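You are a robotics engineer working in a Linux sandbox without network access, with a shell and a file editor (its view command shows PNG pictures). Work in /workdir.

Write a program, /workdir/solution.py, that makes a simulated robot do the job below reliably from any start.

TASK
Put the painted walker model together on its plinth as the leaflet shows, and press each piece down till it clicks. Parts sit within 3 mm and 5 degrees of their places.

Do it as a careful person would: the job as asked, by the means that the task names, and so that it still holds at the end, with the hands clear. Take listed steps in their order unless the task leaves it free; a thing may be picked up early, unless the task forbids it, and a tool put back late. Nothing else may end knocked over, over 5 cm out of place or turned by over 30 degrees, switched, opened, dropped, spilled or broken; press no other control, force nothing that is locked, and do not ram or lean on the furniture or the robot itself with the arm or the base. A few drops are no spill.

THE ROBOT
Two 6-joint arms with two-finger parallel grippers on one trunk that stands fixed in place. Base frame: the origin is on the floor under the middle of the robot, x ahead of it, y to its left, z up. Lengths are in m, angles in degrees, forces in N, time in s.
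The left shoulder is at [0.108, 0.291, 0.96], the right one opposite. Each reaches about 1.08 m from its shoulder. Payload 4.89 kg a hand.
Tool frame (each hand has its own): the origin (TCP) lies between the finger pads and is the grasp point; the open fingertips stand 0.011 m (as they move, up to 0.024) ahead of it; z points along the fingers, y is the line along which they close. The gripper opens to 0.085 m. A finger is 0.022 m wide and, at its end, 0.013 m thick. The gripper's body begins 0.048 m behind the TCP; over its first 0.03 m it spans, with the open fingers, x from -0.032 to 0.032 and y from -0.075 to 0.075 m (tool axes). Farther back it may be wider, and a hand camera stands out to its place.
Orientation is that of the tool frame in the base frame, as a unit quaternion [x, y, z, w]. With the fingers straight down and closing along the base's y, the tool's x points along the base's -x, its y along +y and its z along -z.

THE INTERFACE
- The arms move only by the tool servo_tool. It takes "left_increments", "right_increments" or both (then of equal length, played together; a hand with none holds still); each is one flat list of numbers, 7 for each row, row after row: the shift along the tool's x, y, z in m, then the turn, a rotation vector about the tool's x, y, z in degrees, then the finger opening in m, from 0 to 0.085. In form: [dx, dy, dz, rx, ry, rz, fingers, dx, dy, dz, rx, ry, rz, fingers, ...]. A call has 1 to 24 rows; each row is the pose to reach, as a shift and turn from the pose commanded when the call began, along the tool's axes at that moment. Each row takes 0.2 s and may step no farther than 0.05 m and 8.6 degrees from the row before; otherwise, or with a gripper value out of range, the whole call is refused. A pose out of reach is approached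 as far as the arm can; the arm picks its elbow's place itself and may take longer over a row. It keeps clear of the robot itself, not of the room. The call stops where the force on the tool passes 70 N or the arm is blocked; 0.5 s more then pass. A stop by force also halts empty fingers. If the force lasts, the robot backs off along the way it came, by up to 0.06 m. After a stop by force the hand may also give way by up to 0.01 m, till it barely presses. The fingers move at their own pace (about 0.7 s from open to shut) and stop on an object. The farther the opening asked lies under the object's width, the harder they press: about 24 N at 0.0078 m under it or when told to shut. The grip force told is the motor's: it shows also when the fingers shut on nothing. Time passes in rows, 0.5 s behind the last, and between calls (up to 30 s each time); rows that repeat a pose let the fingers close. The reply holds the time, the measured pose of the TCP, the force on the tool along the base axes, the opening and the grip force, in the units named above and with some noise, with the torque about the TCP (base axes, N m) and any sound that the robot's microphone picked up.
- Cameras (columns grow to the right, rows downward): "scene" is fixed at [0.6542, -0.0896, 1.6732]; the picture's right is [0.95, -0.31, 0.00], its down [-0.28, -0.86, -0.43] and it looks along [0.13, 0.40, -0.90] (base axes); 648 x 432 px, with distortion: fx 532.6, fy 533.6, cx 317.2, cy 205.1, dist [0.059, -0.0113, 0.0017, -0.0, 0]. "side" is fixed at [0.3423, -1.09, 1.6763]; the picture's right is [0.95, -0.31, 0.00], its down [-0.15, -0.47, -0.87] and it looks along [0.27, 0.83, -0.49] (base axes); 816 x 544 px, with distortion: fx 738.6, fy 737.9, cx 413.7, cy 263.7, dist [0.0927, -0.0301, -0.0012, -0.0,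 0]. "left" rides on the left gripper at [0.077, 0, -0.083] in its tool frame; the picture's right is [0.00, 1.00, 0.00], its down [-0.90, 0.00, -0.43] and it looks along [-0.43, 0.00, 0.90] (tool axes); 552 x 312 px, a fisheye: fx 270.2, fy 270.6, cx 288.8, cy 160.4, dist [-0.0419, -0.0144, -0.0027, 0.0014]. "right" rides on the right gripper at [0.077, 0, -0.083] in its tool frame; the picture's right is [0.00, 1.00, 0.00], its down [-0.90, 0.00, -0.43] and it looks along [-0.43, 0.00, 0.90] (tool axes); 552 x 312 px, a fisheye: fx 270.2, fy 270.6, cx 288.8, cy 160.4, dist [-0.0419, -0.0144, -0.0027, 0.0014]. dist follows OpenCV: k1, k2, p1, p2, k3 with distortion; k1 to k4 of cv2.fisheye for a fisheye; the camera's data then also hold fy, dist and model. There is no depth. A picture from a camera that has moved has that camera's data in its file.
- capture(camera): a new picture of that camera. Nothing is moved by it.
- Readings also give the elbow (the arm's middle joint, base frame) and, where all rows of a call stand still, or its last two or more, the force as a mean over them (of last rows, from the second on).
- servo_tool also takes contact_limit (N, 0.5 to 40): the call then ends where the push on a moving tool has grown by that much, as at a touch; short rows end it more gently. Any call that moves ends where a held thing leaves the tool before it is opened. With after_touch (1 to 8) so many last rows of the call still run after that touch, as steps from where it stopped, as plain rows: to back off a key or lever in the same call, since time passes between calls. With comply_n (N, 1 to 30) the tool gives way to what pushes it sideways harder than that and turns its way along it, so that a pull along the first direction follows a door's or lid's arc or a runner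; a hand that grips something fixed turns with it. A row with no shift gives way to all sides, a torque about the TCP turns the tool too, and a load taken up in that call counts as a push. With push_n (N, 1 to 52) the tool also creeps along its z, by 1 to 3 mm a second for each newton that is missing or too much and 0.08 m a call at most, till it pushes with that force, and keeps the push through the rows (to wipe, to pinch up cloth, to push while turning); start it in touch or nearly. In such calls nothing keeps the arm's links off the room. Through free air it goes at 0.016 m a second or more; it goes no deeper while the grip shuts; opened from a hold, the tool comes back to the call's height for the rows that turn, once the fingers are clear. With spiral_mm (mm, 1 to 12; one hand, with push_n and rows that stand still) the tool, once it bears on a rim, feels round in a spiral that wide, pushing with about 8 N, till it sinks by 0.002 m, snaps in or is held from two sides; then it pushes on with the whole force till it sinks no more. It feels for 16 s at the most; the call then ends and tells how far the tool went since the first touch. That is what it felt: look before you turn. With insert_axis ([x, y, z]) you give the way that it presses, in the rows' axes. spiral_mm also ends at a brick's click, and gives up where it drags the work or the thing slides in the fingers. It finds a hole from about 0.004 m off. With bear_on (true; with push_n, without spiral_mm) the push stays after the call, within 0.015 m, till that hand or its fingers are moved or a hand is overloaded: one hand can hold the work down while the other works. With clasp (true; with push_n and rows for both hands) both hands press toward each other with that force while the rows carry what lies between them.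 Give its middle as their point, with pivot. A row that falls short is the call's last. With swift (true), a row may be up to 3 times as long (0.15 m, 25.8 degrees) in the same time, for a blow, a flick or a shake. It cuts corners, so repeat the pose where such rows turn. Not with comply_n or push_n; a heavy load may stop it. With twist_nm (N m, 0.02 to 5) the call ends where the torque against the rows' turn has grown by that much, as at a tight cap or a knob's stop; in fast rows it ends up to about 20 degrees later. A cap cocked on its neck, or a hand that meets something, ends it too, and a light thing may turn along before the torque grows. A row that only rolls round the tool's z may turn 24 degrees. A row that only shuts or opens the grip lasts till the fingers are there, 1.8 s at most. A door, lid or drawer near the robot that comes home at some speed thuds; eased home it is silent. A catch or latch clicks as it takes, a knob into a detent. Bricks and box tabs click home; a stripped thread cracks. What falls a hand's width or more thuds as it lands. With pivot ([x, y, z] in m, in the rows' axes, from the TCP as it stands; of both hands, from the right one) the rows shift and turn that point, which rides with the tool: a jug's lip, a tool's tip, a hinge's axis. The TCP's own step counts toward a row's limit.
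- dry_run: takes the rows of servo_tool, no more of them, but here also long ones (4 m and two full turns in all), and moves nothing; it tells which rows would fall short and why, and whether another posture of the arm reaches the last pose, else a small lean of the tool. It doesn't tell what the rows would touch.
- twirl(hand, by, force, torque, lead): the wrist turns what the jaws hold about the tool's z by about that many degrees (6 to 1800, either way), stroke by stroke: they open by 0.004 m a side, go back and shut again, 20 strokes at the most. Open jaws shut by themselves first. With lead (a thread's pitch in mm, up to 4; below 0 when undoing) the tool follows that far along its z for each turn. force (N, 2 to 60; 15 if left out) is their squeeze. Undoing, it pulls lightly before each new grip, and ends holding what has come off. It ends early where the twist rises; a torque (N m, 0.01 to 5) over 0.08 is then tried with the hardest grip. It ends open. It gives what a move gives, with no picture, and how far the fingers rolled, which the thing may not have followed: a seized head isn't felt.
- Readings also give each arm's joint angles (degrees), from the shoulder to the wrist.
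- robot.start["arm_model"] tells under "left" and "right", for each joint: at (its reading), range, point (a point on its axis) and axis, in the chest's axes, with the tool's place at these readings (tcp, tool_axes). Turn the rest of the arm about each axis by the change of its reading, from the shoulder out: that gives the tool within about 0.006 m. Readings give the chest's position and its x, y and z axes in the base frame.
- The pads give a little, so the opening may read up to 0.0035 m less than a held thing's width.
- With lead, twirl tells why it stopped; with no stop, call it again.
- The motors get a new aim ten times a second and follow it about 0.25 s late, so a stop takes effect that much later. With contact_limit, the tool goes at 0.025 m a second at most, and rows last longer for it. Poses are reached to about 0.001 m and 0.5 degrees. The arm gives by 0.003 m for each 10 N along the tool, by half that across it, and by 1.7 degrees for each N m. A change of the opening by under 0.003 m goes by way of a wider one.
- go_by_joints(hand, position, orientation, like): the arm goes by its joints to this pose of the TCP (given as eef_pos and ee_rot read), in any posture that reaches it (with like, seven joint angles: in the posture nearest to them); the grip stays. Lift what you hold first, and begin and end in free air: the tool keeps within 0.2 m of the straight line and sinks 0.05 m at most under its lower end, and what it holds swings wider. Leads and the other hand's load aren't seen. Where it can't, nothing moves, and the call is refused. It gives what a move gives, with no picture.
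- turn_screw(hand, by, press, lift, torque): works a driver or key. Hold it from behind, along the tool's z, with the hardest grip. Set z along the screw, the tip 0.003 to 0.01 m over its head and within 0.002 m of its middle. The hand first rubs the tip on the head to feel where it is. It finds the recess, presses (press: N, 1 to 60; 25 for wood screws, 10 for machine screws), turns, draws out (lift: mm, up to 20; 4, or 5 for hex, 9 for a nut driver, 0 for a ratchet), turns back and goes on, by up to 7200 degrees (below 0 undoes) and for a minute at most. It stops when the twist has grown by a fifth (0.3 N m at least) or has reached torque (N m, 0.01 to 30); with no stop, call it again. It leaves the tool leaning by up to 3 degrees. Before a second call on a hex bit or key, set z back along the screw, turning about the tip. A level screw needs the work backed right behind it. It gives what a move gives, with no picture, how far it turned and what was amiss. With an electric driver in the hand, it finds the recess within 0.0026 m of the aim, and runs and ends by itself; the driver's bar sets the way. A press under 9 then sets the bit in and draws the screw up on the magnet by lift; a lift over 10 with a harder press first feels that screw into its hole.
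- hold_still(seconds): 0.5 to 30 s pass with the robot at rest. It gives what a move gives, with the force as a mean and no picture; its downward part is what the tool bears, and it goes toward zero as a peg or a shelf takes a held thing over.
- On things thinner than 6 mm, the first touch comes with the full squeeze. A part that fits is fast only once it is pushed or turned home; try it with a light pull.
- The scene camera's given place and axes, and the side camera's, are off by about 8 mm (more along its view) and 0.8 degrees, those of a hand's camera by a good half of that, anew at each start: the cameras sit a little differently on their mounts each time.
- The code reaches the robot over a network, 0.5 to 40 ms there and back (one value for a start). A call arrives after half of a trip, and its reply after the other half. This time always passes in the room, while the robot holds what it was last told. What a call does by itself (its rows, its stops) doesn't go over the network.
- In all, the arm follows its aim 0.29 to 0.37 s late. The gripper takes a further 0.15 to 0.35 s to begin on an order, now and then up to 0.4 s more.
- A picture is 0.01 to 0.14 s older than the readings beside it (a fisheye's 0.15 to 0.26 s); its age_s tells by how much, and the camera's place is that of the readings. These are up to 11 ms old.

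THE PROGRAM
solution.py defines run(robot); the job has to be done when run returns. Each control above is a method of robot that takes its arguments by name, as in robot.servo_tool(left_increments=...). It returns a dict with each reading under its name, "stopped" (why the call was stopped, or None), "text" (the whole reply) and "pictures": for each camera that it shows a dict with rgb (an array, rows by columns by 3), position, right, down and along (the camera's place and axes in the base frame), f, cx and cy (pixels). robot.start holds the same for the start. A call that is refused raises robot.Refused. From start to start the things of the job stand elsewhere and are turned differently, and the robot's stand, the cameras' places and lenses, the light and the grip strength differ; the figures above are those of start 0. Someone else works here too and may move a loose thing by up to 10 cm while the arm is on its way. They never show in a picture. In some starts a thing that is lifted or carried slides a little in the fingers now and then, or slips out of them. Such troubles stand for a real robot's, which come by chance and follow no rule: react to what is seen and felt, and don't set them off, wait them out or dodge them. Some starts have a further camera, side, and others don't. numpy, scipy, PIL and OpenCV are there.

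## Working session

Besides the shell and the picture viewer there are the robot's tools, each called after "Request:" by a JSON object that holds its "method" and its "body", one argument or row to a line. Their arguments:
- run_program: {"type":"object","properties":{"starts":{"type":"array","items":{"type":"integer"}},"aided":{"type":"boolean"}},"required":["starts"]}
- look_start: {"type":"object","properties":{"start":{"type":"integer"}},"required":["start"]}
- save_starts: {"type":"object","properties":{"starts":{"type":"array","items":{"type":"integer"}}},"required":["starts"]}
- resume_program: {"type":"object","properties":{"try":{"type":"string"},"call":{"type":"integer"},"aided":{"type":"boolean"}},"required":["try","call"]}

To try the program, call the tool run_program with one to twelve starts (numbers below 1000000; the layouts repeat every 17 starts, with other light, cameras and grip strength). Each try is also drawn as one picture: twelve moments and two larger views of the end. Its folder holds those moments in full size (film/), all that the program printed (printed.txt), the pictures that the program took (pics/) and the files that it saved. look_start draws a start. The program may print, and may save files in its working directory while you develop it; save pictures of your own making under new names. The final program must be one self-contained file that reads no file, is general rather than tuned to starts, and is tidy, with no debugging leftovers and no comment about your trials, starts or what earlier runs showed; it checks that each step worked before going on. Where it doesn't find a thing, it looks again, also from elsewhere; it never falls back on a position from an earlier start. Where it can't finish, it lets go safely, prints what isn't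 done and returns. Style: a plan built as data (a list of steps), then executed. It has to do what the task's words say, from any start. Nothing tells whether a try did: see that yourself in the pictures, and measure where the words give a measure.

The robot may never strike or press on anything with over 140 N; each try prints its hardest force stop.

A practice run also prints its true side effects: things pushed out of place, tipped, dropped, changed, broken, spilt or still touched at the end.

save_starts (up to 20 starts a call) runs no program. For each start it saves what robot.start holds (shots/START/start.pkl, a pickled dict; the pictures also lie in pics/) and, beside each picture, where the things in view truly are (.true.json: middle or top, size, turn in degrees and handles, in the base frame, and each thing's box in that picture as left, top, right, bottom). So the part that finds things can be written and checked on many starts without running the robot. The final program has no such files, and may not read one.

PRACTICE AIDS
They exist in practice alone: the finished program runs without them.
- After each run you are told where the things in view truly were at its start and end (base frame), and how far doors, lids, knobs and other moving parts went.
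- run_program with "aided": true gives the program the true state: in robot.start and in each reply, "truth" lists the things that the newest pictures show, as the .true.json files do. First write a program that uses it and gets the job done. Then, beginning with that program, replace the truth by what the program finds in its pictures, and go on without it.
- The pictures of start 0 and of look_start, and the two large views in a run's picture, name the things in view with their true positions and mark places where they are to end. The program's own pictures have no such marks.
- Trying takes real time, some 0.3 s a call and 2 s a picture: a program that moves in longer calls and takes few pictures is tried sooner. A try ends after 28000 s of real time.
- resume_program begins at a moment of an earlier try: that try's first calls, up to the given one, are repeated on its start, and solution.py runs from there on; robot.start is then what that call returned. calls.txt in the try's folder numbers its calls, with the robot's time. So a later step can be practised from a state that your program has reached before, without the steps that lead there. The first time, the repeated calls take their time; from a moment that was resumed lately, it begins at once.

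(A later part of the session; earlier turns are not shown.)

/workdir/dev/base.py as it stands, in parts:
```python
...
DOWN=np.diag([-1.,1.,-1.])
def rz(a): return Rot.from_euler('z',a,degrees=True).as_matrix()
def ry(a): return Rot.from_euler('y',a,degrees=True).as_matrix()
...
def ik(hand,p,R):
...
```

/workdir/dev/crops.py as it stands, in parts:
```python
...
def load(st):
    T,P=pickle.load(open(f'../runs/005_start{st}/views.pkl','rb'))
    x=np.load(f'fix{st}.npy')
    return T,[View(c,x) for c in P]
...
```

View /workdir/v/a.png

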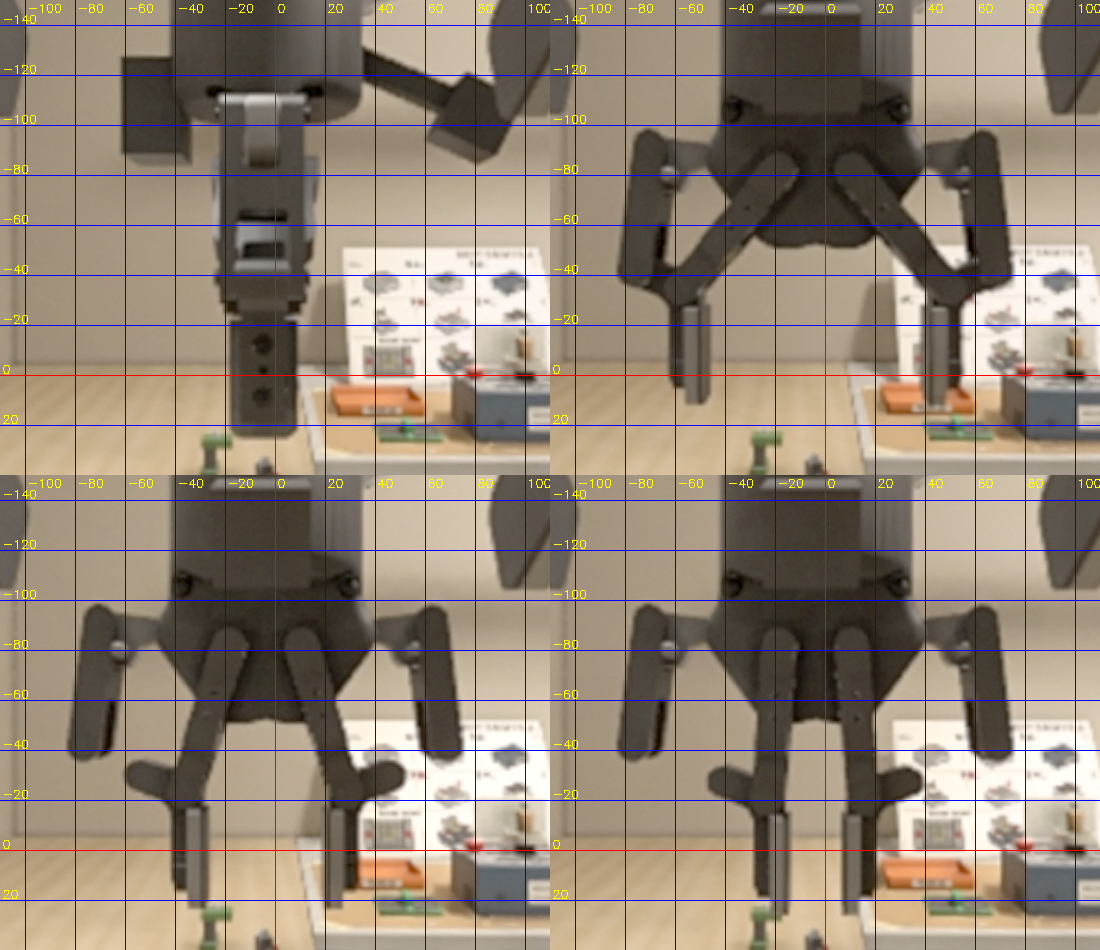

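View /workdir/v/b.png

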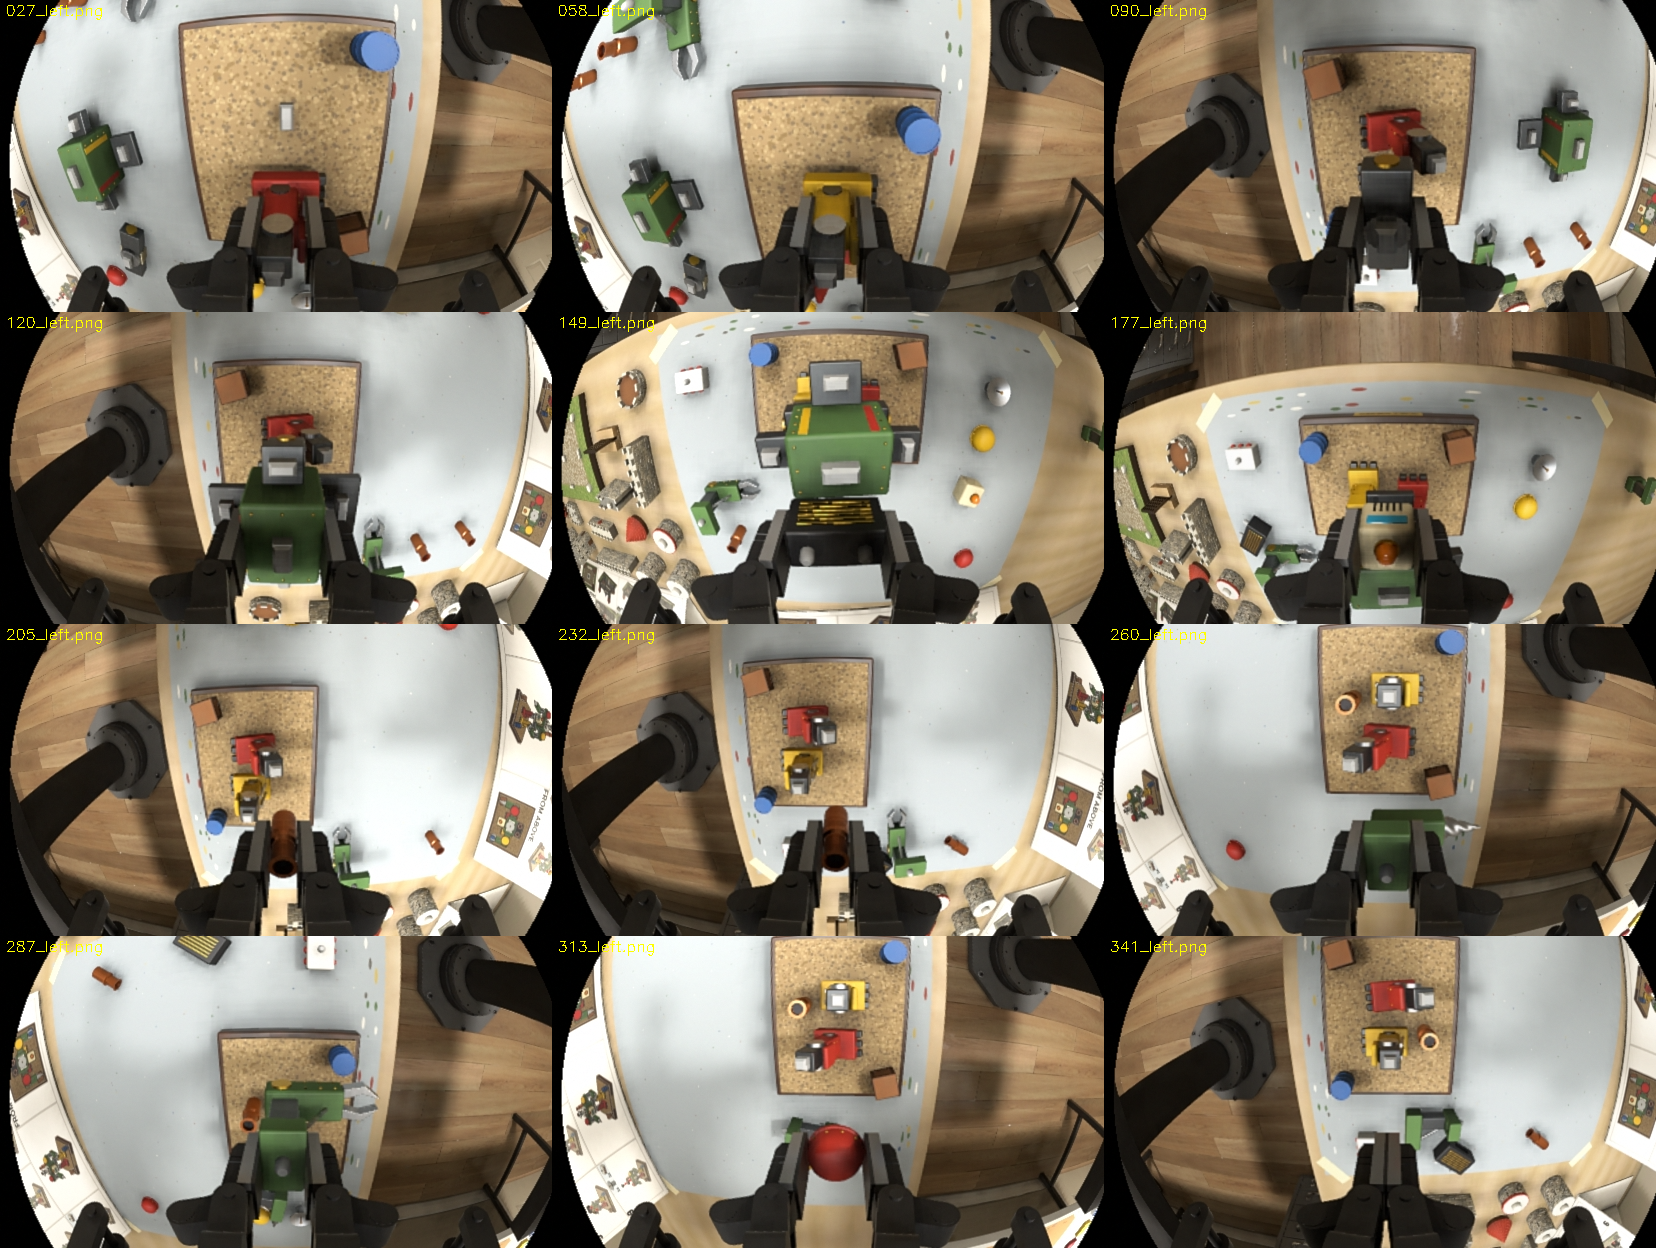

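```bash
cd /workdir/dev; cat > /tmp/r.py <<'E'
import sys,json,glob; sys.path.insert(0,'/workdir/dev')
from base import *
from models import M
def truth(st):
    T={}
    for cam in ('scene','side','left','right'):
        for t in json.load(open(f'/workdir/shots/{st}/pics/000_{cam}.true.json'))['things']:
            T[(t['name'],tuple(t['centre']))]=t
    return list(T.values())
def best(h,p):
    S=np.array([0.06,0.42*(1 if h=='left' else -1)]);a=np.degrees(np.arctan2(*(p[:2]-S)[::-1]))
    out=[]
    for lean in (0,15,30,45):
        R=rz(a)@ry(-lean)@DOWN
        out.append(ik(h,p-R[:,2]*0.01,R)[0])
    return np.array(out)
im=np.full((1000,1400,3),255,np.uint8)
names=set()
for st in range(17):
    T=truth(st);pl=[t for t in T if t['name']=='walker plinth'][0];R=rz(pl['yaw']);c=np.array(pl['centre'])
    main='left' if c[1]>0 else 'right';oth='right' if c[1]>0 else 'left'
    s=''
    for t in T:
        q=(np.array(t['centre'])-c)@R;names.add((t['name'],tuple(t['size'])))
        cv2.circle(im,(int(600+q[0]*1000),int(700-q[1]*1000)),4,(0,0,255) if t['name'] in M else (0,0,0),-1)
        if t['name'] in M:
            p=np.array(t['centre']);b=best(main,p)
            if b[0]<0.015: s+=f"\n    {t['name']} {p[:2]} yaw {t['yaw']} main {(b*1000).round()} other {(best(oth,p)*1000).round()}"
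    print(st,c,pl['yaw'],len([t for t in T if t['name'] in M]),s)
for k in range(-6,8): cv2.line(im,(600+k*100,0),(600+k*100,1000),(200,200,200));cv2.line(im,(0,700-k*100),(1400,700-k*100),(200,200,200))
cv2.rectangle(im,(525,640),(675,760),(255,0,0));cv2.imwrite('/workdir/v/a.png',im)
print(sorted(n for n in names if n[0] not in M))
E
python3 /tmp/r.py
```

```text
0 [0.717 0.225 0.763] -89.0 15 
1 [0.754 0.276 0.763] -91.0 15 
    yellow leg [0.996 0.248] yaw 162.0 main [-28.  37.  89. 122.] other [-227. -163. -112.  -78.]
    red shoulder dome [0.979 0.32 ] yaw -90.0 main [  1.  65. 115. 146.] other [-256. -193. -143. -111.]
2 [0.712 0.275 0.763] -90.0 15 
3 [0.711 0.29  0.763] -105.0 15 
    red leg [0.974 0.297] yaw -22.0 main [  2.  67. 119. 152.] other [-239. -175. -123.  -90.]
    yellow leg [0.971 0.075] yaw -7.0 main [-50.  14.  66.  99.] other [-113.  -49.    3.   36.]
    red shoulder dome [0.972 0.379] yaw 158.0 main [ 13.  77. 127. 158.] other [-289. -226. -175. -143.]
    claw arm [0.931 0.153] yaw 174.0 main [ 14.  78. 130. 163.] other [-119.  -55.   -3.   30.]
4 [0.799 0.179 0.763] -83.0 15 
    red leg [1.05  0.266] yaw 152.0 main [-78. -14.  38.  71.] other [-282. -218. -167. -133.]
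    yellow leg [ 0.945 -0.03 ] yaw 33.0 main [-69.  -5.  47.  80.] other [-43.  21.  73. 106.]
    green torso [0.937 0.172] yaw 19.0 main [ 14.  78. 129. 161.] other [-134.  -70.  -19.   13.]
    copper exhaust pipe [1.072 0.218] yaw -33.0 main [-108.  -44.    7.   39.] other [-273. -210. -159. -126.]
    claw arm [0.928 0.064] yaw -175.0 main [-14.  51. 103. 135.] other [-70.  -6.  46.  79.]
5 [0.762 0.275 0.763] -90.0 15 
    cream cockpit [0.99  0.491] yaw 103.0 main [ -7.  56. 108. 139.] other [-379. -316. -265. -232.]
    black engine [1.016 0.199] yaw -119.0 main [-56.   7.  58.  90.] other [-215. -152. -101.  -69.]
    red shoulder dome [1.024 0.413] yaw 107.0 main [-39.  25.  75. 106.] other [-351. -288. -237. -205.]
6 [0.712 0.272 0.763] -84.0 15 
    yellow leg [0.951 0.071] yaw 91.0 main [-33.  32.  84. 117.] other [-94. -29.  22.  56.]
7 [0.812 0.175 0.763] -90.0 15 
    yellow leg [ 1.053 -0.021] yaw -85.0 main [-163.  -99.  -48.  -14.] other [-147.  -83.  -31.    2.]
    green torso [1.007 0.173] yaw -18.0 main [-54.  10.  61.  93.] other [-194. -130.  -79.  -46.]
    copper exhaust pipe [ 0.862 -0.055] yaw 12.0 main [ -7.  57. 108. 140.] other [ 44. 109. 160. 191.]
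    claw arm [0.997 0.046] yaw -27.0 main [-85. -21.  31.  64.] other [-123.  -59.   -7.   26.]
    yellow shoulder dome [ 0.878 -0.01 ] yaw -93.0 main [  2.  65. 116. 146.] other [ 11.  75. 125. 156.]
8 [0.728 0.176 0.763] -94.0 15 
    green torso [0.938 0.11 ] yaw 7.0 main [ -6.  58. 109. 141.] other [-101.  -38.   14.   46.]
    claw arm [0.953 0.004] yaw 93.0 main [-61.   3.  55.  88.] other [-65.  -0.  51.  84.]
9 [0.746 0.276 0.763] -93.0 15 
    green torso [1.   0.17] yaw 161.0 main [-48.  16.  67.  99.] other [-186. -123.  -71.  -39.]
    copper exhaust pipe [1.032 0.294] yaw 51.0 main [-55.   8.  60.  92.] other [-283. -219. -168. -136.]
    red shoulder dome [0.973 0.484] yaw 61.0 main [ 11.  74. 125. 155.] other [-362. -299. -248. -216.]
10 [0.704 0.214 0.763] -91.0 15 
    copper exhaust pipe [0.959 0.118] yaw -33.0 main [-23.  41.  92. 124.] other [-123.  -60.   -9.   24.]
    copper exhaust pipe [0.963 0.186] yaw 48.0 main [ -8.  56. 108. 139.] other [-164. -100.  -49.  -16.]
    red shoulder dome [0.916 0.067] yaw -162.0 main [ -0.  63. 114. 145.] other [-60.   4.  54.  85.]
    claw arm [ 0.93  -0.008] yaw -18.0 main [-45.  19.  71. 103.] other [-38.  26.  78. 110.]
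11 [0.713 0.2   0.763] -91.0 15 
    copper exhaust pipe [0.931 0.09 ] yaw -162.0 main [ -6.  58. 109. 141.] other [-85. -21.  30.  62.]
12 [0.794 0.177 0.763] -88.0 15 
    yellow leg [1.044 0.033] yaw 31.0 main [-134.  -70.  -18.   15.] other [-160.  -96.  -44.  -11.]
    drill arm [1.023 0.19 ] yaw -178.0 main [-66.  -2.  50.  83.] other [-217. -153. -102.  -68.]
    claw arm [0.881 0.006] yaw 27.0 main [  5.  70. 121. 154.] other [ -0.  64. 116. 148.]
    white signal pod [ 0.984 -0.011] yaw -15.0 main [-95. -31.  19.  51.] other [-86. -22.  29.  60.]
13 [ 0.769 -0.309  0.763] -135.0 15 
    red leg [ 0.999 -0.157] yaw -131.0 main [-51.  13.  65.  98.] other [-179. -115.  -63.  -30.]
    hip block [ 0.943 -0.122] yaw 62.0 main [ -6.  57. 108. 139.] other [-111.  -48.    3.   34.]
    cream cockpit [ 1.077 -0.261] yaw 39.0 main [-105.  -41.   10.   42.] other [-301. -237. -187. -154.]
    drill arm [ 0.976 -0.273] yaw 76.0 main [ -3.  61. 113. 146.] other [-226. -162. -110.  -77.]
14 [0.712 0.225 0.763] -90.0 15 
    yellow shoulder dome [0.924 0.033] yaw -58.0 main [-21.  42.  93. 124.] other [-50.  13.  64.  95.]
15 [0.695 0.226 0.763] -106.0 15 
    green torso [0.964 0.092] yaw -87.0 main [-37.  27.  78. 111.] other [-115.  -51.    0.   33.]
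16 [0.694 0.28  0.763] -86.0 15 
    yellow shoulder dome [0.906 0.068] yaw -133.0 main [ 10.  73. 124. 154.] other [-51.  12.  63.  94.]
[('portcullis', (0.039, 0.004, 0.047)), ('red thumb nut', (0.026, 0.026, 0.016)), ('round battlement', (0.045, 0.045, 0.019))]
```

View /workdir/v/a.png

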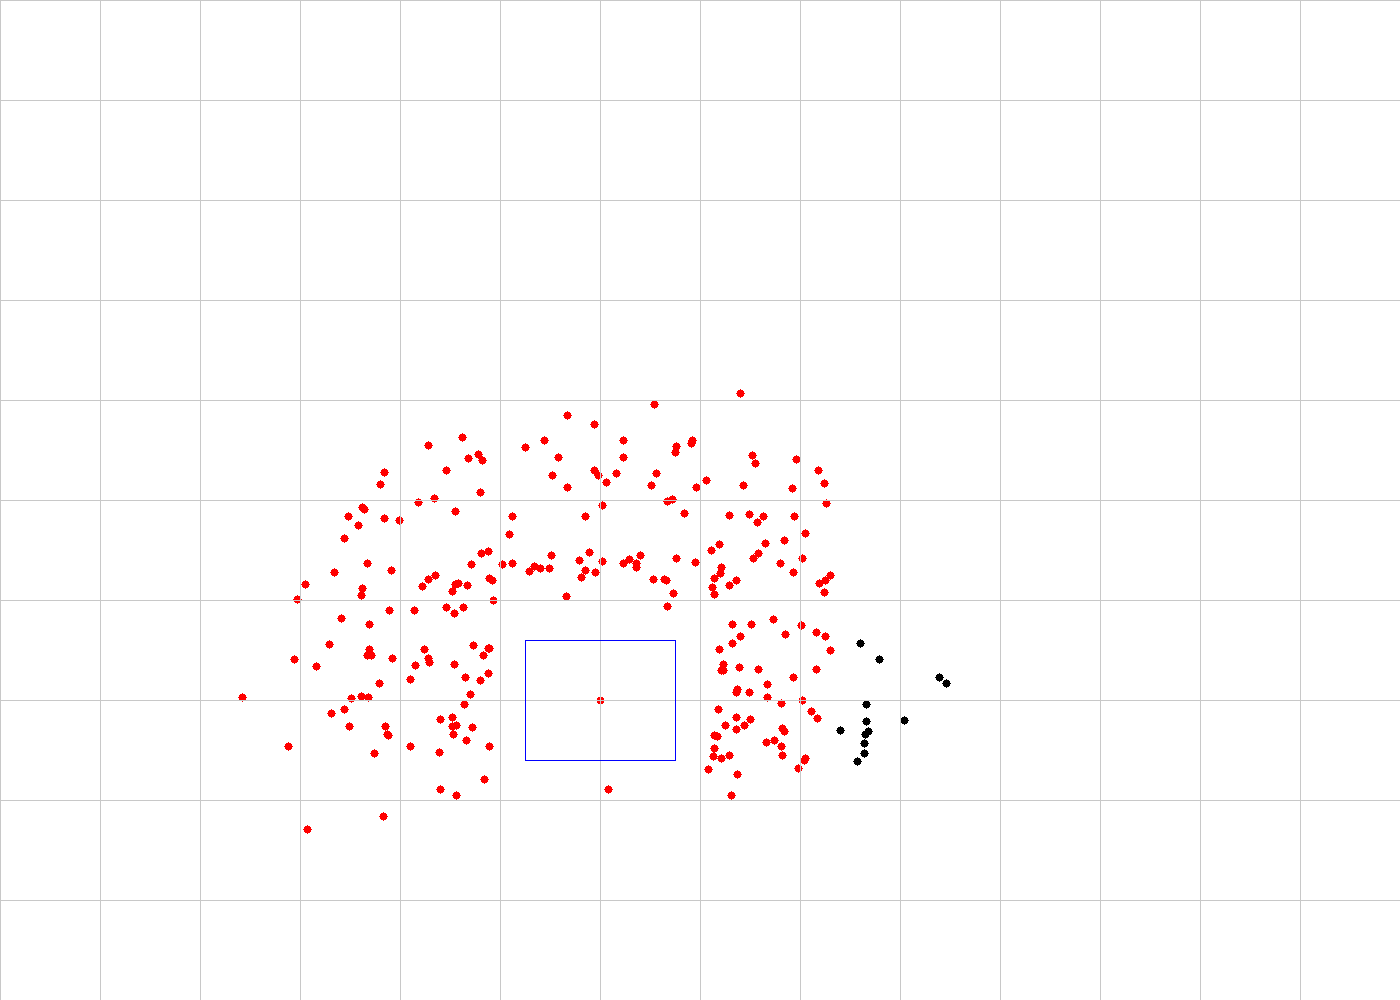

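```bash
cd /workdir; sed -n '50,200p' runs/005_start11/solution.py; echo ------; sed -n '50,200p' runs/007_start11/solution.py; echo -----; cat runs/007_start11/printed.txt | head -120; tail -3 runs/006_start11/calls.txt | cut -c1-300; tail -2 runs/005_start11/calls.txt | cut -c1-300; ls -la --time-style=full-iso runs/005_start11/solution.py runs/005_start16/solution.py runs/005_start11/views.pkl runs/005_start16/views.pkl
```

```text
CAMP=np.array([0.077,0,-0.083]);CAMA=np.array([-0.43,0,0.903])
def run(robot):
    a=Arm(robot,'left')
    T=robot.start['truth']
    if isinstance(T,dict): print(T.keys()); T=T.get('things',T)
    T=[t for t in T if t['foot_top_z'][0]<0.742 and t['name'] not in('round battlement',)]
    pics=[]
    c=np.array(T[0]['centre'])
    for yaw,tilt,d in [(0,0,.2),(60,0,.17),(120,0,.2),(140,20,.17),(0,-20,.2),(-60,20,.17),(-120,0,.2),(-150,-20,.17)]:
        R=rz(yaw)@ry(-tilt)@DOWN
        p=c-R@CAMA*(d+0.02)-R@CAMP
        o=a.move(p,R,hold=3)
        print(yaw,ik('left',p,R),o['left_joint angles'],a.meas()[0]-p,Rot.from_matrix(R.T@a.meas()[1]).as_rotvec(degrees=True))
        s=a.shot();s['name']='cal';pics.append(s)
    yaws=[-150,-100,-50,0,50,100,150]
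    for t in T[1:]:
        c=np.array(t['centre'])
        for yaw in yaws:
          for tilt in ([22] if yaw in(-100,0,100) else [0]):
            R=rz(yaw)@ry(-tilt)@DOWN
            d=0.12
            while True:
                p=c-R@CAMA*d-R@CAMP
                if p[2]>0.828: break
                d+=0.002
            m,roll=ik('left',p,R)
            if m<0.012 or abs(roll)>168 or p[0]>1.0: continue
            o=a.move(p,R,hold=3)
            s=a.shot();s['name']=t['name'];pics.append(s)
        yaws=yaws[::-1]
    pickle.dump((T,pics),open('views.pkl','wb'))
    a.move([0.75,0.3,1.0],DOWN)
------
CAMP=np.array([0.077,0,-0.083]);CAMA=np.array([-0.43,0,0.903])
def run(robot):
    a=Arm(robot,'left');b=Arm(robot,'right')
    P=np.array([0.66,0.08,0.95])
    a.move(P,DOWN,hold=2)
    R=rz(90)@ry(-65)@DOWN
    pics=[]
    c=P+[0,-0.25,0.05]
    b.move([0.6,-0.25,1.05]);b.move(c-R@CAMP,R,hold=3)
    for yaw,g in((0,0.085),(90,0.085),(90,0.045),(90,0.02),(-90,0.03)):
        a.move(P,rz(yaw)@DOWN,g=g,hold=4);b.o=a.o
        s=b.shot();s['other']=a.meas();s['og']=g;pics.append(s)
    pickle.dump(pics,open('hand.pkl','wb'))
    b.move([0.55,-0.35,1.1]);
    a.move([0.72,0.2,0.9],DOWN,hold=3)
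    def e(t): print(t,((a.meas()[0]-a.p)*1000).round(1),Rot.from_matrix(a.R.T@a.meas()[1]).as_rotvec(degrees=True).round(1),a.o['time_s'])
    e('start')
    for k in range(4):
        a.o=robot.hold_still(seconds=1);e('hold')
    rng=np.random.default_rng(0)
    for k in range(6):
        a.move(a.p+rng.normal(0,0.02,3));e('move')
        a.o=robot.hold_still(seconds=.5);e(' hold')
        a.move(hold=1);e(' same')
    for k in range(8):
        a.move(a.p+[0.0003,0,0]);e('x+.3')
    for k in range(8):
        a.move(a.p+[0,0.0003,0]);e('y+.3')
    for k in range(8):
        a.move(a.p+[0,0,-0.002]);e('z-2')
-----
start [-0.2  0.4 -0.2] [ 0.1  0.  -0.2] 31.6
hold [-0.2  0.4 -0.2] [ 0.1  0.  -0.1] 33.1
hold [-0.2  0.4 -0.2] [ 0.1  0.  -0.1] 34.6
hold [-0.2  0.4 -0.2] [ 0.1  0.  -0.1] 36.2
hold [-0.2  0.4 -0.2] [ 0.1  0.  -0.1] 37.7
move [0.4 0.2 0.6] [ 0.1 -0.  -0.1] 38.5
 hold [0.4 0.3 0.5] [ 0.1 -0.  -0.2] 39.5
 same [0.4 0.3 0.5] [ 0.1 -0.  -0.2] 40.5
move [0.8 0.3 0.6] [ 0.1 -0.  -0.1] 41.3
 hold [0.7 0.1 0.5] [ 0.1 -0.  -0.2] 42.3
 same [0.7 0.1 0.5] [ 0.1 -0.  -0.1] 43.4
move [0.5 0.1 0.5] [ 0.1  0.1 -0.1] 44.2
 hold [0.5 0.2 0.3] [ 0.1  0.  -0.1] 45.2
 same [0.5 0.2 0.4] [ 0.1  0.  -0.1] 46.2
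move [-0.3 -0.2  0.6] [ 0.1 -0.1 -0.2] 47.0
 hold [-0.3 -0.3  0.7] [ 0.1  0.  -0.2] 48.0
 same [-0.3 -0.3  0.7] [ 0.1  0.  -0.1] 49.0
move [-0.1  0.7  0.6] [ 0.1 -0.1 -0.2] 50.1
 hold [0.  0.6 0.6] [ 0.1 -0.  -0.2] 51.1
 same [0.  0.6 0.6] [ 0.1 -0.  -0.2] 52.1
move [0.5 0.1 0.2] [ 0.1 -0.  -0.2] 52.9
 hold [0.6 0.2 0.4] [ 0.1  0.1 -0.2] 53.9
 same [0.6 0.2 0.4] [ 0.1 -0.  -0.2] 54.9
x+.3 [0.3 0.2 0.4] [ 0.1 -0.  -0.2] 55.8
x+.3 [-0.   0.2  0.4] [ 0.1 -0.  -0.2] 56.6
x+.3 [0.6 0.4 0.5] [ 0.1  0.1 -0.2] 57.4
x+.3 [0.3 0.4 0.6] [ 0.1 -0.  -0.1] 58.2
x+.3 [ 0.4 -0.4  0.5] [ 0.1  0.1 -0.1] 59.0
x+.3 [ 0.1 -0.5  0.4] [ 0.1  0.1 -0.1] 59.8
x+.3 [ 0.8 -0.1  0.5] [ 0.1  0.1 -0.2] 60.6
x+.3 [ 0.4 -0.2  0.5] [ 0.1 -0.  -0.1] 61.5
y+.3 [ 0.4 -0.5  0.6] [ 0.1 -0.  -0.1] 62.3
y+.3 [ 0.4 -0.8  0.5] [ 0.1 -0.  -0.1] 63.1
y+.3 [ 0.2 -0.3  0.8] [ 0.1 -0.  -0.2] 63.9
y+.3 [ 0.2 -0.6  0.9] [ 0.1 -0.  -0.1] 64.7
y+.3 [ 0.2 -0.9  0.8] [ 0.1 -0.  -0.1] 65.5
y+.3 [-0.3  0.   0.4] [ 0.1 -0.  -0.2] 66.4
y+.3 [ 0.7 -0.3 -0.5] [ 0.1 -0.  -0.2] 67.2
y+.3 [ 0.5 -0.7 -0.4] [ 0.1 -0.  -0.1] 68.0
z-2 [ 0.4 -0.6 -0.3] [ 0.1 -0.  -0.1] 68.8
z-2 [ 0.6 -0.7 -0.3] [ 0.1 -0.  -0.1] 69.6
z-2 [ 0.6 -0.7  0.5] [ 0.1 -0.  -0.1] 70.5
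z-2 [ 0.6 -0.6  0.4] [ 0.1  0.1 -0.1] 71.3
z-2 [ 0.4 -0.7  0.3] [ 0.1  0.1 -0.1] 72.1
z-2 [0.1 0.4 0.5] [ 0.1  0.1 -0.2] 72.9
z-2 [0.2 0.4 0.2] [ 0.1  0.1 -0.1] 73.7
z-2 [ 0.5 -0.9  0.4] [ 0.1  0.1 -0.1] 74.5
364 552.8 s servo_tool
365 554.4 s servo_tool
366 554.4 s capture
197 262.4 s capture
198 266.9 s servo_tool
-rw-r--r-- 1 agent agent     3738 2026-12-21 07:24:41.032118303 +0000 runs/005_start11/solution.py
-rw-r--r-- 1 agent agent 50197316 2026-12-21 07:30:59.226004336 +0000 runs/005_start11/views.pkl
-rw-r--r-- 1 agent agent     3738 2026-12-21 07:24:31.507254397 +0000 runs/005_start16/solution.py
-rw-r--r-- 1 agent agent 50197316 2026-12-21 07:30:37.462003586 +0000 runs/005_start16/views.pkl
```

```bash
mkdir -p /workdir/src && cd /workdir/src && df -h /workdir | tail -1 && cat > 10_math.py <<'E'
import itertools
from dataclasses import dataclass, field
from functools import cache, cached_property

import cv2
import numpy as np
from scipy.optimize import least_squares
from scipy.spatial import ConvexHull, cKDTree
from scipy.spatial.transform import Rotation

X, Y, Z = np.eye(3)
inv = np.linalg.inv
norm = np.linalg.norm


# --------------------------------------------------------------------------------------
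# Poses: 4 x 4 matrices, lengths in mm, angles in degrees
# --------------------------------------------------------------------------------------

def unit(v):
    return v / (norm(v, axis=-1, keepdims=True) + 1e-12)


def pose(position=(0, 0, 0), rotation=np.eye(3)):
    T = np.eye(4)
    T[:3, :3], T[:3, 3] = rotation, position
    return T


def turn(rotvec):
    return pose(rotation=cv2.Rodrigues(np.radians(np.asarray(rotvec, float)))[0])


def twist(six):
    """The pose given by a shift and a rotation vector."""
    return pose(six[:3]) @ turn(six[3:6])


def untwist(T):
    return np.r_[T[:3, 3], Rotation.from_matrix(T[:3, :3]).as_rotvec(degrees=True)]


def apply(T, points):
    return np.asarray(points) @ T[:3, :3].T + T[:3, 3]


def bearing(v):
    return np.degrees(np.arctan2(v[1], v[0]))


def angle(a, b):
    return np.degrees(np.arccos(np.clip(unit(a) @ unit(b), -1, 1)))


def lattice(*axes):
    return np.stack(np.meshgrid(*axes, indexing="ij"), -1).astype(float)

E
cat > ../dev/rec_tail.py <<'E'


class _Rec:
    def __init__(s, robot):
        s._r = robot; s.start = robot.start; s.Refused = robot.Refused; s.log = [('start', {}, s._slim(robot.start))]
    def _slim(s, o):
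        o = dict(o)
        if 'pictures' in o: o['pictures'] = {k: {a: b for a, b in v.items() if a != 'rgb'} for k, v in o['pictures'].items()}
        return o
    def __getattr__(s, name):
        def f(**kw):
            try: o = getattr(s._r, name)(**kw)
            except s.Refused as e:
                s.log.append((name, kw, {'refused': str(e)})); raise
            s.log.append((name, kw, s._slim(o))); return o
        return f
_run = run
def run(robot):
    import pickle, traceback
    r = _Rec(robot)
    try: _run(r)
    except Exception: traceback.print_exc(); print(traceback.format_exc())
    pickle.dump(r.log, open('log.pkl', 'wb'))
E
cat > /tmp/survey.py <<'E'
DOWN = turn(180 * Y)
LENS = np.array([77., 0, -83]); LENS_SLANT = 25.5
def solve_arm(side, T):
    sg = 1 if side == 'left' else -1
    W = T[:3, 3] - 242 * T[:3, 2] - [60, 420 * sg, 960]
    q = np.arctan2(W[1], W[0]) + sg * np.arcsin(134 / np.hypot(W[0], W[1]))
    n = np.array([-np.sin(q), np.cos(q), 0]); a = unit(np.cross(T[:3, 2], n))
    return 817 - norm(W - 100 * a + sg * 134 * n), np.degrees(np.arctan2(a @ T[:3, 1], -a @ T[:3, 0]))
class Arm:
    def __init__(s, robot, side): s.r = robot; s.side = side; s.read(robot.start); s.g = 85; s.sh = np.array([60, 420 if side == 'left' else -420, 960.])
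    def read(s, o):
        s.o = o; s.T = pose(1000 * np.array(o[s.side + '_eef_pos']), Rotation.from_quat(o[s.side + '_ee_rot']).as_matrix())
    def move(s, *goals, hold=0):
        W = []; A = s.T
        for B in goals:
            roll = solve_arm(s.side, B)[1] - solve_arm(s.side, A)[1]
            rv = untwist(inv(A) @ B @ turn(-roll * Z))[3:]; d = B[:3, 3] - A[:3, 3]
            n = int(np.ceil(max(norm(d) / 44, norm(rv + roll * Z) / 8, 1)))
            W += [pose(d * k / n) @ A @ turn(rv * k / n) @ turn(roll * k / n * Z) for k in range(1, n + 1)]; A = B
        W += [A] * hold; base = s.T
        while W:
            ch, W = W[:22], W[22:]
            rows = [np.r_[untwist(inv(base) @ T) * [.001, .001, .001, 1, 1, 1], s.g / 1000] for T in ch]
            s.read(s.r.servo_tool(**{s.side + '_increments': np.ravel(rows).tolist()})); base = ch[-1]
            if s.o['stopped']: print('STOP', s.o['stopped']); return
        print(untwist(inv(A) @ s.T).round(1), np.round(solve_arm(s.side, A)), s.o[s.side + '_joint angles'])
    def vantage(s, point, distance, heading, slant):
        R = turn((bearing(point - s.sh) + heading) * Z) @ turn((LENS_SLANT - slant) * Y) @ DOWN
        axis = turn(-LENS_SLANT * Y)[:3, 2]
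        return pose(point) @ R @ pose(-LENS - distance * axis)
def run(robot):
    pl = [t for t in robot.start['truth'] if t['name'] == 'walker plinth'][0]
    P = pose(1000 * np.array(pl['centre']) * [1, 1, 0] + 761 * Z) @ turn(pl['yaw'] * Z)
    side, other = ('left', 'right') if P[1, 3] > 0 else ('right', 'left')
    a, b = Arm(robot, side), Arm(robot, other)
    b.move(pose([450, 1.07 * b.sh[1], 1100]) @ DOWN)
    robot.capture(camera='scene')
    for heading, slant, d in [(0, 5, 220), (-50, 45, 190), (-100, 25, 220), (-150, 5, 190), (50, 25, 190), (100, 10, 220), (150, 35, 190)]:
        for sl in (slant, 25, 10, 0, -10):
            T = a.vantage(P[:3, 3], d, heading, sl)
            if solve_arm(side, T)[0] > 15: break
        a.move(T, hold=2); robot.capture(camera=side)
    for x, y in [(-230, 30), (-230, 210), (-40, 230), (150, 210), (150, 30), (-40, 80)]:
        for sl in (15, 25, 35, 45, 55):
            T = a.vantage(apply(P, [x, y, 0]), 260, 0, sl)
            if solve_arm(side, T)[0] > 15: break
        a.move(T, hold=2); robot.capture(camera=side)
E
cat 10_math.py /tmp/survey.py ../dev/rec_tail.py > ../solution.py
```

```text
/dev/vda        252G  1.9G   80G   3% /
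```

Request:
{"method": "run_program", "body": {
  "starts": [0,1,2,3,4,5,6,7,8,9,10,11],
  "aided": true
}}

```text
start 0: the program ran to its end; ended at 40 s after 29 calls; force stops 0; side effects: none; picture: runs/008_start0/film.png
truly, at the start (base frame, m): walker plinth middle [0.717, 0.225, 0.763], turned -89.0 degrees; red leg middle [0.669, 0.335, 0.772], turned -179.0 degrees; yellow leg middle [0.692, 0.042, 0.772], turned -37.0 degrees; hip block middle [0.968, 0.401, 0.752], turned -32.0 degrees; green torso middle [0.941, 0.23, 0.762], turned -62.0 degrees; cream cockpit middle [0.769, 0.352, 0.756], turned -165.0 degrees; black engine middle [0.88, 0.043, 0.756], turned 163.0 degrees; copper exhaust pipe middle [0.795, 0.075, 0.759], turned 160.0 degrees; copper exhaust pipe middle [0.905, 0.144, 0.759], turned -112.0 degrees; drill arm middle [0.874, 0.483, 0.769], turned 127.0 degrees; red shoulder dome middle [0.83, 0.371, 0.748], turned -166.0 degrees; claw arm middle [0.838, 0.174, 0.769], turned -31.0 degrees; yellow shoulder dome middle [0.788, 0.01, 0.748], turned 114.0 degrees; white signal pod middle [0.849, 0.293, 0.751], turned -62.0 degrees; radar dish middle [0.73, 0.446, 0.75], turned -137.0 degrees; round battlement middle [0.678, -0.04, 0.749], turned -90.0 degrees
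truly, at the end (base frame, m): walker plinth middle [0.717, 0.225, 0.763], turned -89.0 degrees; red leg middle [0.669, 0.335, 0.772], turned -179.0 degrees; yellow leg middle [0.692, 0.042, 0.772], turned -37.0 degrees; hip block middle [0.968, 0.401, 0.752], turned -32.0 degrees; green torso middle [0.941, 0.23, 0.762], turned -62.0 degrees; cream cockpit middle [0.769, 0.352, 0.756], turned -165.0 degrees; black engine middle [0.88, 0.043, 0.756], turned 163.0 degrees; copper exhaust pipe middle [0.795, 0.075, 0.759], turned 160.0 degrees; copper exhaust pipe middle [0.905, 0.144, 0.759], turned -112.0 degrees; drill arm middle [0.874, 0.483, 0.769], turned 127.0 degrees; red shoulder dome middle [0.83, 0.371, 0.748], turned -166.0 degrees; claw arm middle [0.838, 0.174, 0.769], turned -31.0 degrees; yellow shoulder dome middle [0.788, 0.01, 0.748], turned 114.0 degrees; white signal pod middle [0.849, 0.293, 0.751], turned -62.0 degrees; radar dish middle [0.73, 0.446, 0.75], turned -137.0 degrees; short castle wall middle [0.778, -0.038, 0.761], turned -4.0 degrees
[-1.1  2.9 -0.8 -0.3 -0.2  0. ] [351. -24.] [-24.1, -16.9, 0.0, 110.3, 93.5, 89.7, -24.0]
[ 1.2  1.3  0.5 -0.1 -0.   0. ] [106.   9.] [6.7, 47.2, 0.0, 59.5, 86.4, 93.4, -9.3]
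[-1.4  0.8  0.2 -0.1  0.  -0.2] [304.  70.] [-4.1, 30.7, 0.0, 102.1, 139.6, 71.7, -69.3]
[-0.5 -0.8 -0.8  0.2 -0.2  0.1] [221. 112.] [4.1, 33.5, 0.0, 86.2, 119.7, 90.3, -112.6]
[0.1 0.3 0.  0.1 0.2 0.1] [329. 159.] [8.9, 30.4, 0.0, 106.7, 156.3, 97.8, -159.0]
[-0.2 -0.9  0.7  0.1  0.1  0.1] [231. -39.] [5.4, 35.1, 0.0, 88.4, 123.1, 89.5, 38.7]
[-0.6  1.   0.4  0.2  0.1 -0. ] [233. -82.] [-1.6, 32.3, 0.0, 89.5, 119.9, 74.5, 81.8]
[-0.4  0.3 -0.5  0.2 -0.2  0. ] [ 176. -142.] [8.5, 40.9, 0.0, 76.7, 110.1, 96.1, 142.4]
[-0.7 -0.6  0.1  0.1 -0.2 -0.2] [171.  11.] [-13.7, 34.9, 0.0, 75.5, 100.2, 91.8, -10.3]
[ 0.2  0.6  1.6  0.2  0.1 -0.1] [69.  9.] [-11.9, 52.1, 0.0, 47.7, 99.1, 89.9, -9.3]
[ 0.5 -0.4 -1.6 -0.1  0.2  0.2] [35.  9.] [0.8, 59.4, 0.0, 33.4, 92.1, 90.2, -9.1]
[ 1.8  0.5  1.8 -0.1 -0.1  0.1] [73.  9.] [12.2, 53.4, 0.0, 49.5, 112.5, 88.5, -9.2]
[-0.8 -0.   0.3 -0.2  0.   0. ] [87.  9.] [17.1, 47.8, 0.0, 53.0, 90.4, 91.9, -9.4]
[ 1.2  0.7 -0.4  0.1 -0.  -0.1] [105.  10.] [1.9, 44.4, 0.0, 59.0, 93.0, 91.7, -9.6]

start 1: the program ran to its end; ended at 40 s after 29 calls; force stops 0; side effects: none; picture: runs/008_start1/film.png
truly, at the start (base frame, m): walker plinth middle [0.754, 0.276, 0.763], turned -91.0 degrees; red leg middle [0.737, 0.436, 0.772], turned 37.0 degrees; yellow leg middle [0.996, 0.248, 0.772], turned 162.0 degrees; hip block middle [0.8, 0.581, 0.752], turned -33.0 degrees; green torso middle [0.892, 0.361, 0.762], turned 166.0 degrees; cream cockpit middle [0.834, 0.505, 0.756], turned 159.0 degrees; black engine middle [0.808, 0.143, 0.756], turned -90.0 degrees; copper exhaust pipe middle [0.709, 0.11, 0.759], turned -43.0 degrees; copper exhaust pipe middle [0.807, 0.386, 0.759], turned 168.0 degrees; drill arm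 middle [0.892, 0.071, 0.769], turned 80.0 degrees; red shoulder dome middle [0.979, 0.32, 0.748], turned -90.0 degrees; claw arm middle [0.873, 0.209, 0.769], turned 65.0 degrees; yellow shoulder dome middle [0.683, 0.169, 0.748], turned -12.0 degrees; white signal pod middle [0.742, 0.158, 0.751], turned -30.0 degrees; radar dish middle [0.762, 0.514, 0.75], turned -62.0 degrees; round battlement middle [0.728, 0.01, 0.749], turned -90.0 degrees
truly, at the end (base frame, m): walker plinth middle [0.754, 0.276, 0.763], turned -91.0 degrees; red leg middle [0.737, 0.436, 0.772], turned 37.0 degrees; yellow leg middle [0.996, 0.248, 0.772], turned 162.0 degrees; hip block middle [0.8, 0.581, 0.752], turned -33.0 degrees; green torso middle [0.892, 0.361, 0.762], turned 166.0 degrees; cream cockpit middle [0.834, 0.505, 0.756], turned 159.0 degrees; black engine middle [0.808, 0.143, 0.756], turned -90.0 degrees; copper exhaust pipe middle [0.709, 0.11, 0.759], turned -43.0 degrees; copper exhaust pipe middle [0.807, 0.386, 0.759], turned 168.0 degrees; drill arm middle [0.892, 0.071, 0.769], turned 80.0 degrees; red shoulder dome middle [0.979, 0.32, 0.748], turned -90.0 degrees; claw arm middle [0.873, 0.209, 0.769], turned 65.0 degrees; yellow shoulder dome middle [0.683, 0.169, 0.748], turned -12.0 degrees; white signal pod middle [0.742, 0.158, 0.751], turned -30.0 degrees; radar dish middle [0.762, 0.514, 0.75], turned -62.0 degrees; short castle wall middle [0.828, 0.012, 0.761], turned -4.0 degrees
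[ 1.   1.1 -3.  -0.2 -0.2  0. ] [351. -24.] [-24.4, -17.2, 0.0, 110.3, 93.1, 89.7, -24.4]
[-0.7 -0.6 -2.1  0.2  0.1  0.2] [83.  9.] [2.3, 51.3, 0.0, 51.5, 82.5, 93.1, -9.0]
[ 1.2 -0.4  0.7 -0.2  0.2  0.1] [280.  69.] [-8.2, 33.0, 0.0, 98.2, 138.3, 72.0, -68.9]
[ 1.6 -1.1  1.1 -0.2  0.  -0.1] [198. 112.] [-0.5, 36.3, 0.0, 81.9, 118.6, 90.4, -112.1]
[-0.8  1.2 -1.2  0.2 -0.3  0.2] [305. 159.] [4.5, 32.6, 0.0, 102.3, 153.5, 97.9, -158.6]
[-0.4 -0.2  0.8  0.   0.1 -0.3] [208. -39.] [0.9, 37.8, 0.0, 83.5, 120.9, 89.6, 39.4]
[-0.3  0.9 -0.1  0.1  0.2  0.3] [211. -82.] [-5.8, 35.1, 0.0, 84.6, 117.7, 74.5, 82.0]
[ 0.7 -0.2  0.8 -0.   0.2 -0.2] [ 153. -142.] [3.8, 44.0, 0.0, 71.2, 107.8, 95.7, 142.6]
[ 0.4 -0.3 -2.6 -0.3  0.2  0.1] [123.  10.] [-16.6, 41.7, 0.0, 63.4, 94.7, 92.2, -9.8]
[-0.4  1.4  0.7  0.1  0.1  0. ] [23.  9.] [-14.0, 63.0, 0.0, 26.7, 89.1, 90.0, -8.8]
[-1.4 -1.7  2.2  0.   0.1 -0.1] [76.  9.] [-2.5, 53.5, 0.0, 49.3, 112.1, 88.6, -8.9]
[-1.3  0.1 -1.7 -0.2 -0.5 -0.1] [58.  9.] [9.2, 56.4, 0.0, 43.5, 109.7, 88.6, -8.8]
[ 2.9 -0.3 -0.2  0.2  0.1 -0.1] [79.  9.] [12.7, 48.5, 0.0, 51.5, 89.5, 91.6, -9.3]
[-0.1  0.9 -2.5 -0.3  0.1  0.3] [76.  9.] [-1.6, 49.6, 0.0, 49.3, 88.5, 92.0, -9.4]

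start 2: the program ran to its end; ended at 41 s after 29 calls; force stops 0; side effects: none; picture: runs/008_start2/film.png
truly, at the start (base frame, m): walker plinth middle [0.712, 0.275, 0.763], turned -90.0 degrees; red leg middle [0.665, 0.465, 0.772], turned -21.0 degrees; yellow leg middle [0.879, 0.07, 0.772], turned 154.0 degrees; hip block middle [0.904, 0.513, 0.752], turned 24.0 degrees; green torso middle [0.835, 0.294, 0.762], turned -94.0 degrees; cream cockpit middle [0.898, 0.126, 0.756], turned 145.0 degrees; black engine middle [0.709, 0.094, 0.756], turned -116.0 degrees; copper exhaust pipe middle [0.623, 0.267, 0.759], turned 8.0 degrees; copper exhaust pipe middle [0.913, 0.203, 0.759], turned -73.0 degrees; drill arm middle [0.829, 0.417, 0.769], turned -140.0 degrees; red shoulder dome middle [0.753, 0.483, 0.748], turned -54.0 degrees; claw arm middle [0.939, 0.259, 0.769], turned 86.0 degrees; yellow shoulder dome middle [0.825, 0.163, 0.748], turned -138.0 degrees; white signal pod middle [0.776, 0.05, 0.751], turned 175.0 degrees; radar dish middle [0.718, 0.405, 0.75], turned 52.0 degrees; portcullis middle [0.735, -0.064, 0.767], turned -90.0 degrees
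truly, at the end (base frame, m): walker plinth middle [0.712, 0.275, 0.763], turned -90.0 degrees; red leg middle [0.665, 0.465, 0.772], turned -21.0 degrees; yellow leg middle [0.879, 0.07, 0.772], turned 154.0 degrees; hip block middle [0.904, 0.513, 0.752], turned 24.0 degrees; green torso middle [0.835, 0.294, 0.762], turned -94.0 degrees; cream cockpit middle [0.898, 0.126, 0.756], turned 145.0 degrees; black engine middle [0.709, 0.094, 0.756], turned -116.0 degrees; copper exhaust pipe middle [0.623, 0.267, 0.759], turned 8.0 degrees; copper exhaust pipe middle [0.913, 0.203, 0.759], turned -73.0 degrees; drill arm middle [0.829, 0.417, 0.769], turned -140.0 degrees; red shoulder dome middle [0.753, 0.483, 0.748], turned -54.0 degrees; claw arm middle [0.939, 0.259, 0.769], turned 86.0 degrees; yellow shoulder dome middle [0.825, 0.163, 0.748], turned -138.0 degrees; white signal pod middle [0.776, 0.05, 0.751], turned 175.0 degrees; radar dish middle [0.718, 0.405, 0.75], turned 52.0 degrees; walker leaflet middle [1.115, 0.266, 0.873], turned -89.0 degrees
[-0.1 -2.5  3.1 -0.2 -0.1  0. ] [351. -24.] [-24.8, -16.9, 0.0, 111.0, 94.1, 89.8, -24.8]
[-0.3 -1.3 -0.3 -0.   0.  -0.2] [123.   9.] [2.7, 44.9, 0.0, 63.6, 88.2, 93.5, -9.0]
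[ 1.4  0.2 -0.6 -0.   0.   0.3] [321.  70.] [-8.9, 28.7, 0.0, 105.5, 140.7, 71.6, -70.7]
[ 0.5  0.9  0.2  0.4 -0.4 -0.4] [238. 113.] [-0.3, 31.8, 0.0, 89.3, 120.9, 90.2, -112.5]
[-0.4  0.5 -0.5 -0.2  0.3  0.1] [346. 159.] [4.7, 28.6, 0.0, 110.0, 158.2, 97.5, -159.4]
[-0.9  0.7  0.5 -0.  -0.   0. ] [248. -39.] [1.0, 33.1, 0.0, 91.8, 124.4, 89.7, 38.5]
[ 0.9  0.1  0.5 -0.   0.1  0.2] [250. -81.] [-5.9, 30.5, 0.0, 92.3, 120.3, 74.6, 81.1]
[-0.1  0.3  0.2  0.2 -0.1  0.1] [ 193. -142.] [4.2, 38.8, 0.0, 80.6, 111.9, 96.1, 142.0]
[ 0.1  1.4 -0.6 -0.1  0.2 -0.2] [168.  10.] [-17.8, 35.4, 0.0, 74.5, 99.4, 92.0, -10.3]
[ 1.   1.1 -1.3  0.2 -0.1 -0.1] [67.  9.] [-15.0, 52.2, 0.0, 47.2, 99.0, 89.9, -9.3]
[-2.  -2.7  2.1 -0.1 -0.  -0. ] [46.  9.] [-2.0, 57.4, 0.0, 37.8, 94.7, 90.2, -8.8]
[-0.   0.9  0.3  0.4  0.3 -0. ] [23.  9.] [10.0, 62.9, 0.0, 26.8, 88.9, 89.9, -8.9]
[ 0.9  1.6  1.7 -0.   0.1 -0.2] [114.  10.] [13.4, 43.1, 0.0, 61.6, 94.4, 91.9, -9.7]
[-1.1  1.4 -2.2 -0.1 -0.1  0.2] [117.  10.] [-1.8, 42.7, 0.0, 61.8, 94.4, 91.9, -10.0]

start 3: the program ran to its end; ended at 40 s after 29 calls; force stops 0; side effects: none; picture: runs/008_start3/film.png
truly, at the start (base frame, m): walker plinth middle [0.711, 0.29, 0.763], turned -105.0 degrees; red leg middle [0.974, 0.297, 0.772], turned -22.0 degrees; yellow leg middle [0.971, 0.075, 0.772], turned -7.0 degrees; hip block middle [0.702, 0.459, 0.752], turned 32.0 degrees; green torso middle [0.863, 0.3, 0.762], turned -79.0 degrees; cream cockpit middle [0.88, 0.491, 0.756], turned -111.0 degrees; black engine middle [0.808, 0.105, 0.756], turned 94.0 degrees; copper exhaust pipe middle [0.736, 0.138, 0.759], turned -142.0 degrees; copper exhaust pipe middle [0.819, 0.162, 0.759], turned 68.0 degrees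; drill arm middle [0.796, 0.445, 0.769], turned 93.0 degrees; red shoulder dome middle [0.972, 0.379, 0.748], turned 158.0 degrees; claw arm middle [0.931, 0.153, 0.769], turned 174.0 degrees; yellow shoulder dome middle [0.84, 0.213, 0.748], turned -153.0 degrees; white signal pod middle [0.653, 0.15, 0.751], turned 67.0 degrees; radar dish middle [0.75, 0.539, 0.75], turned -146.0 degrees; round battlement middle [0.678, 0.01, 0.749], turned -90.0 degrees
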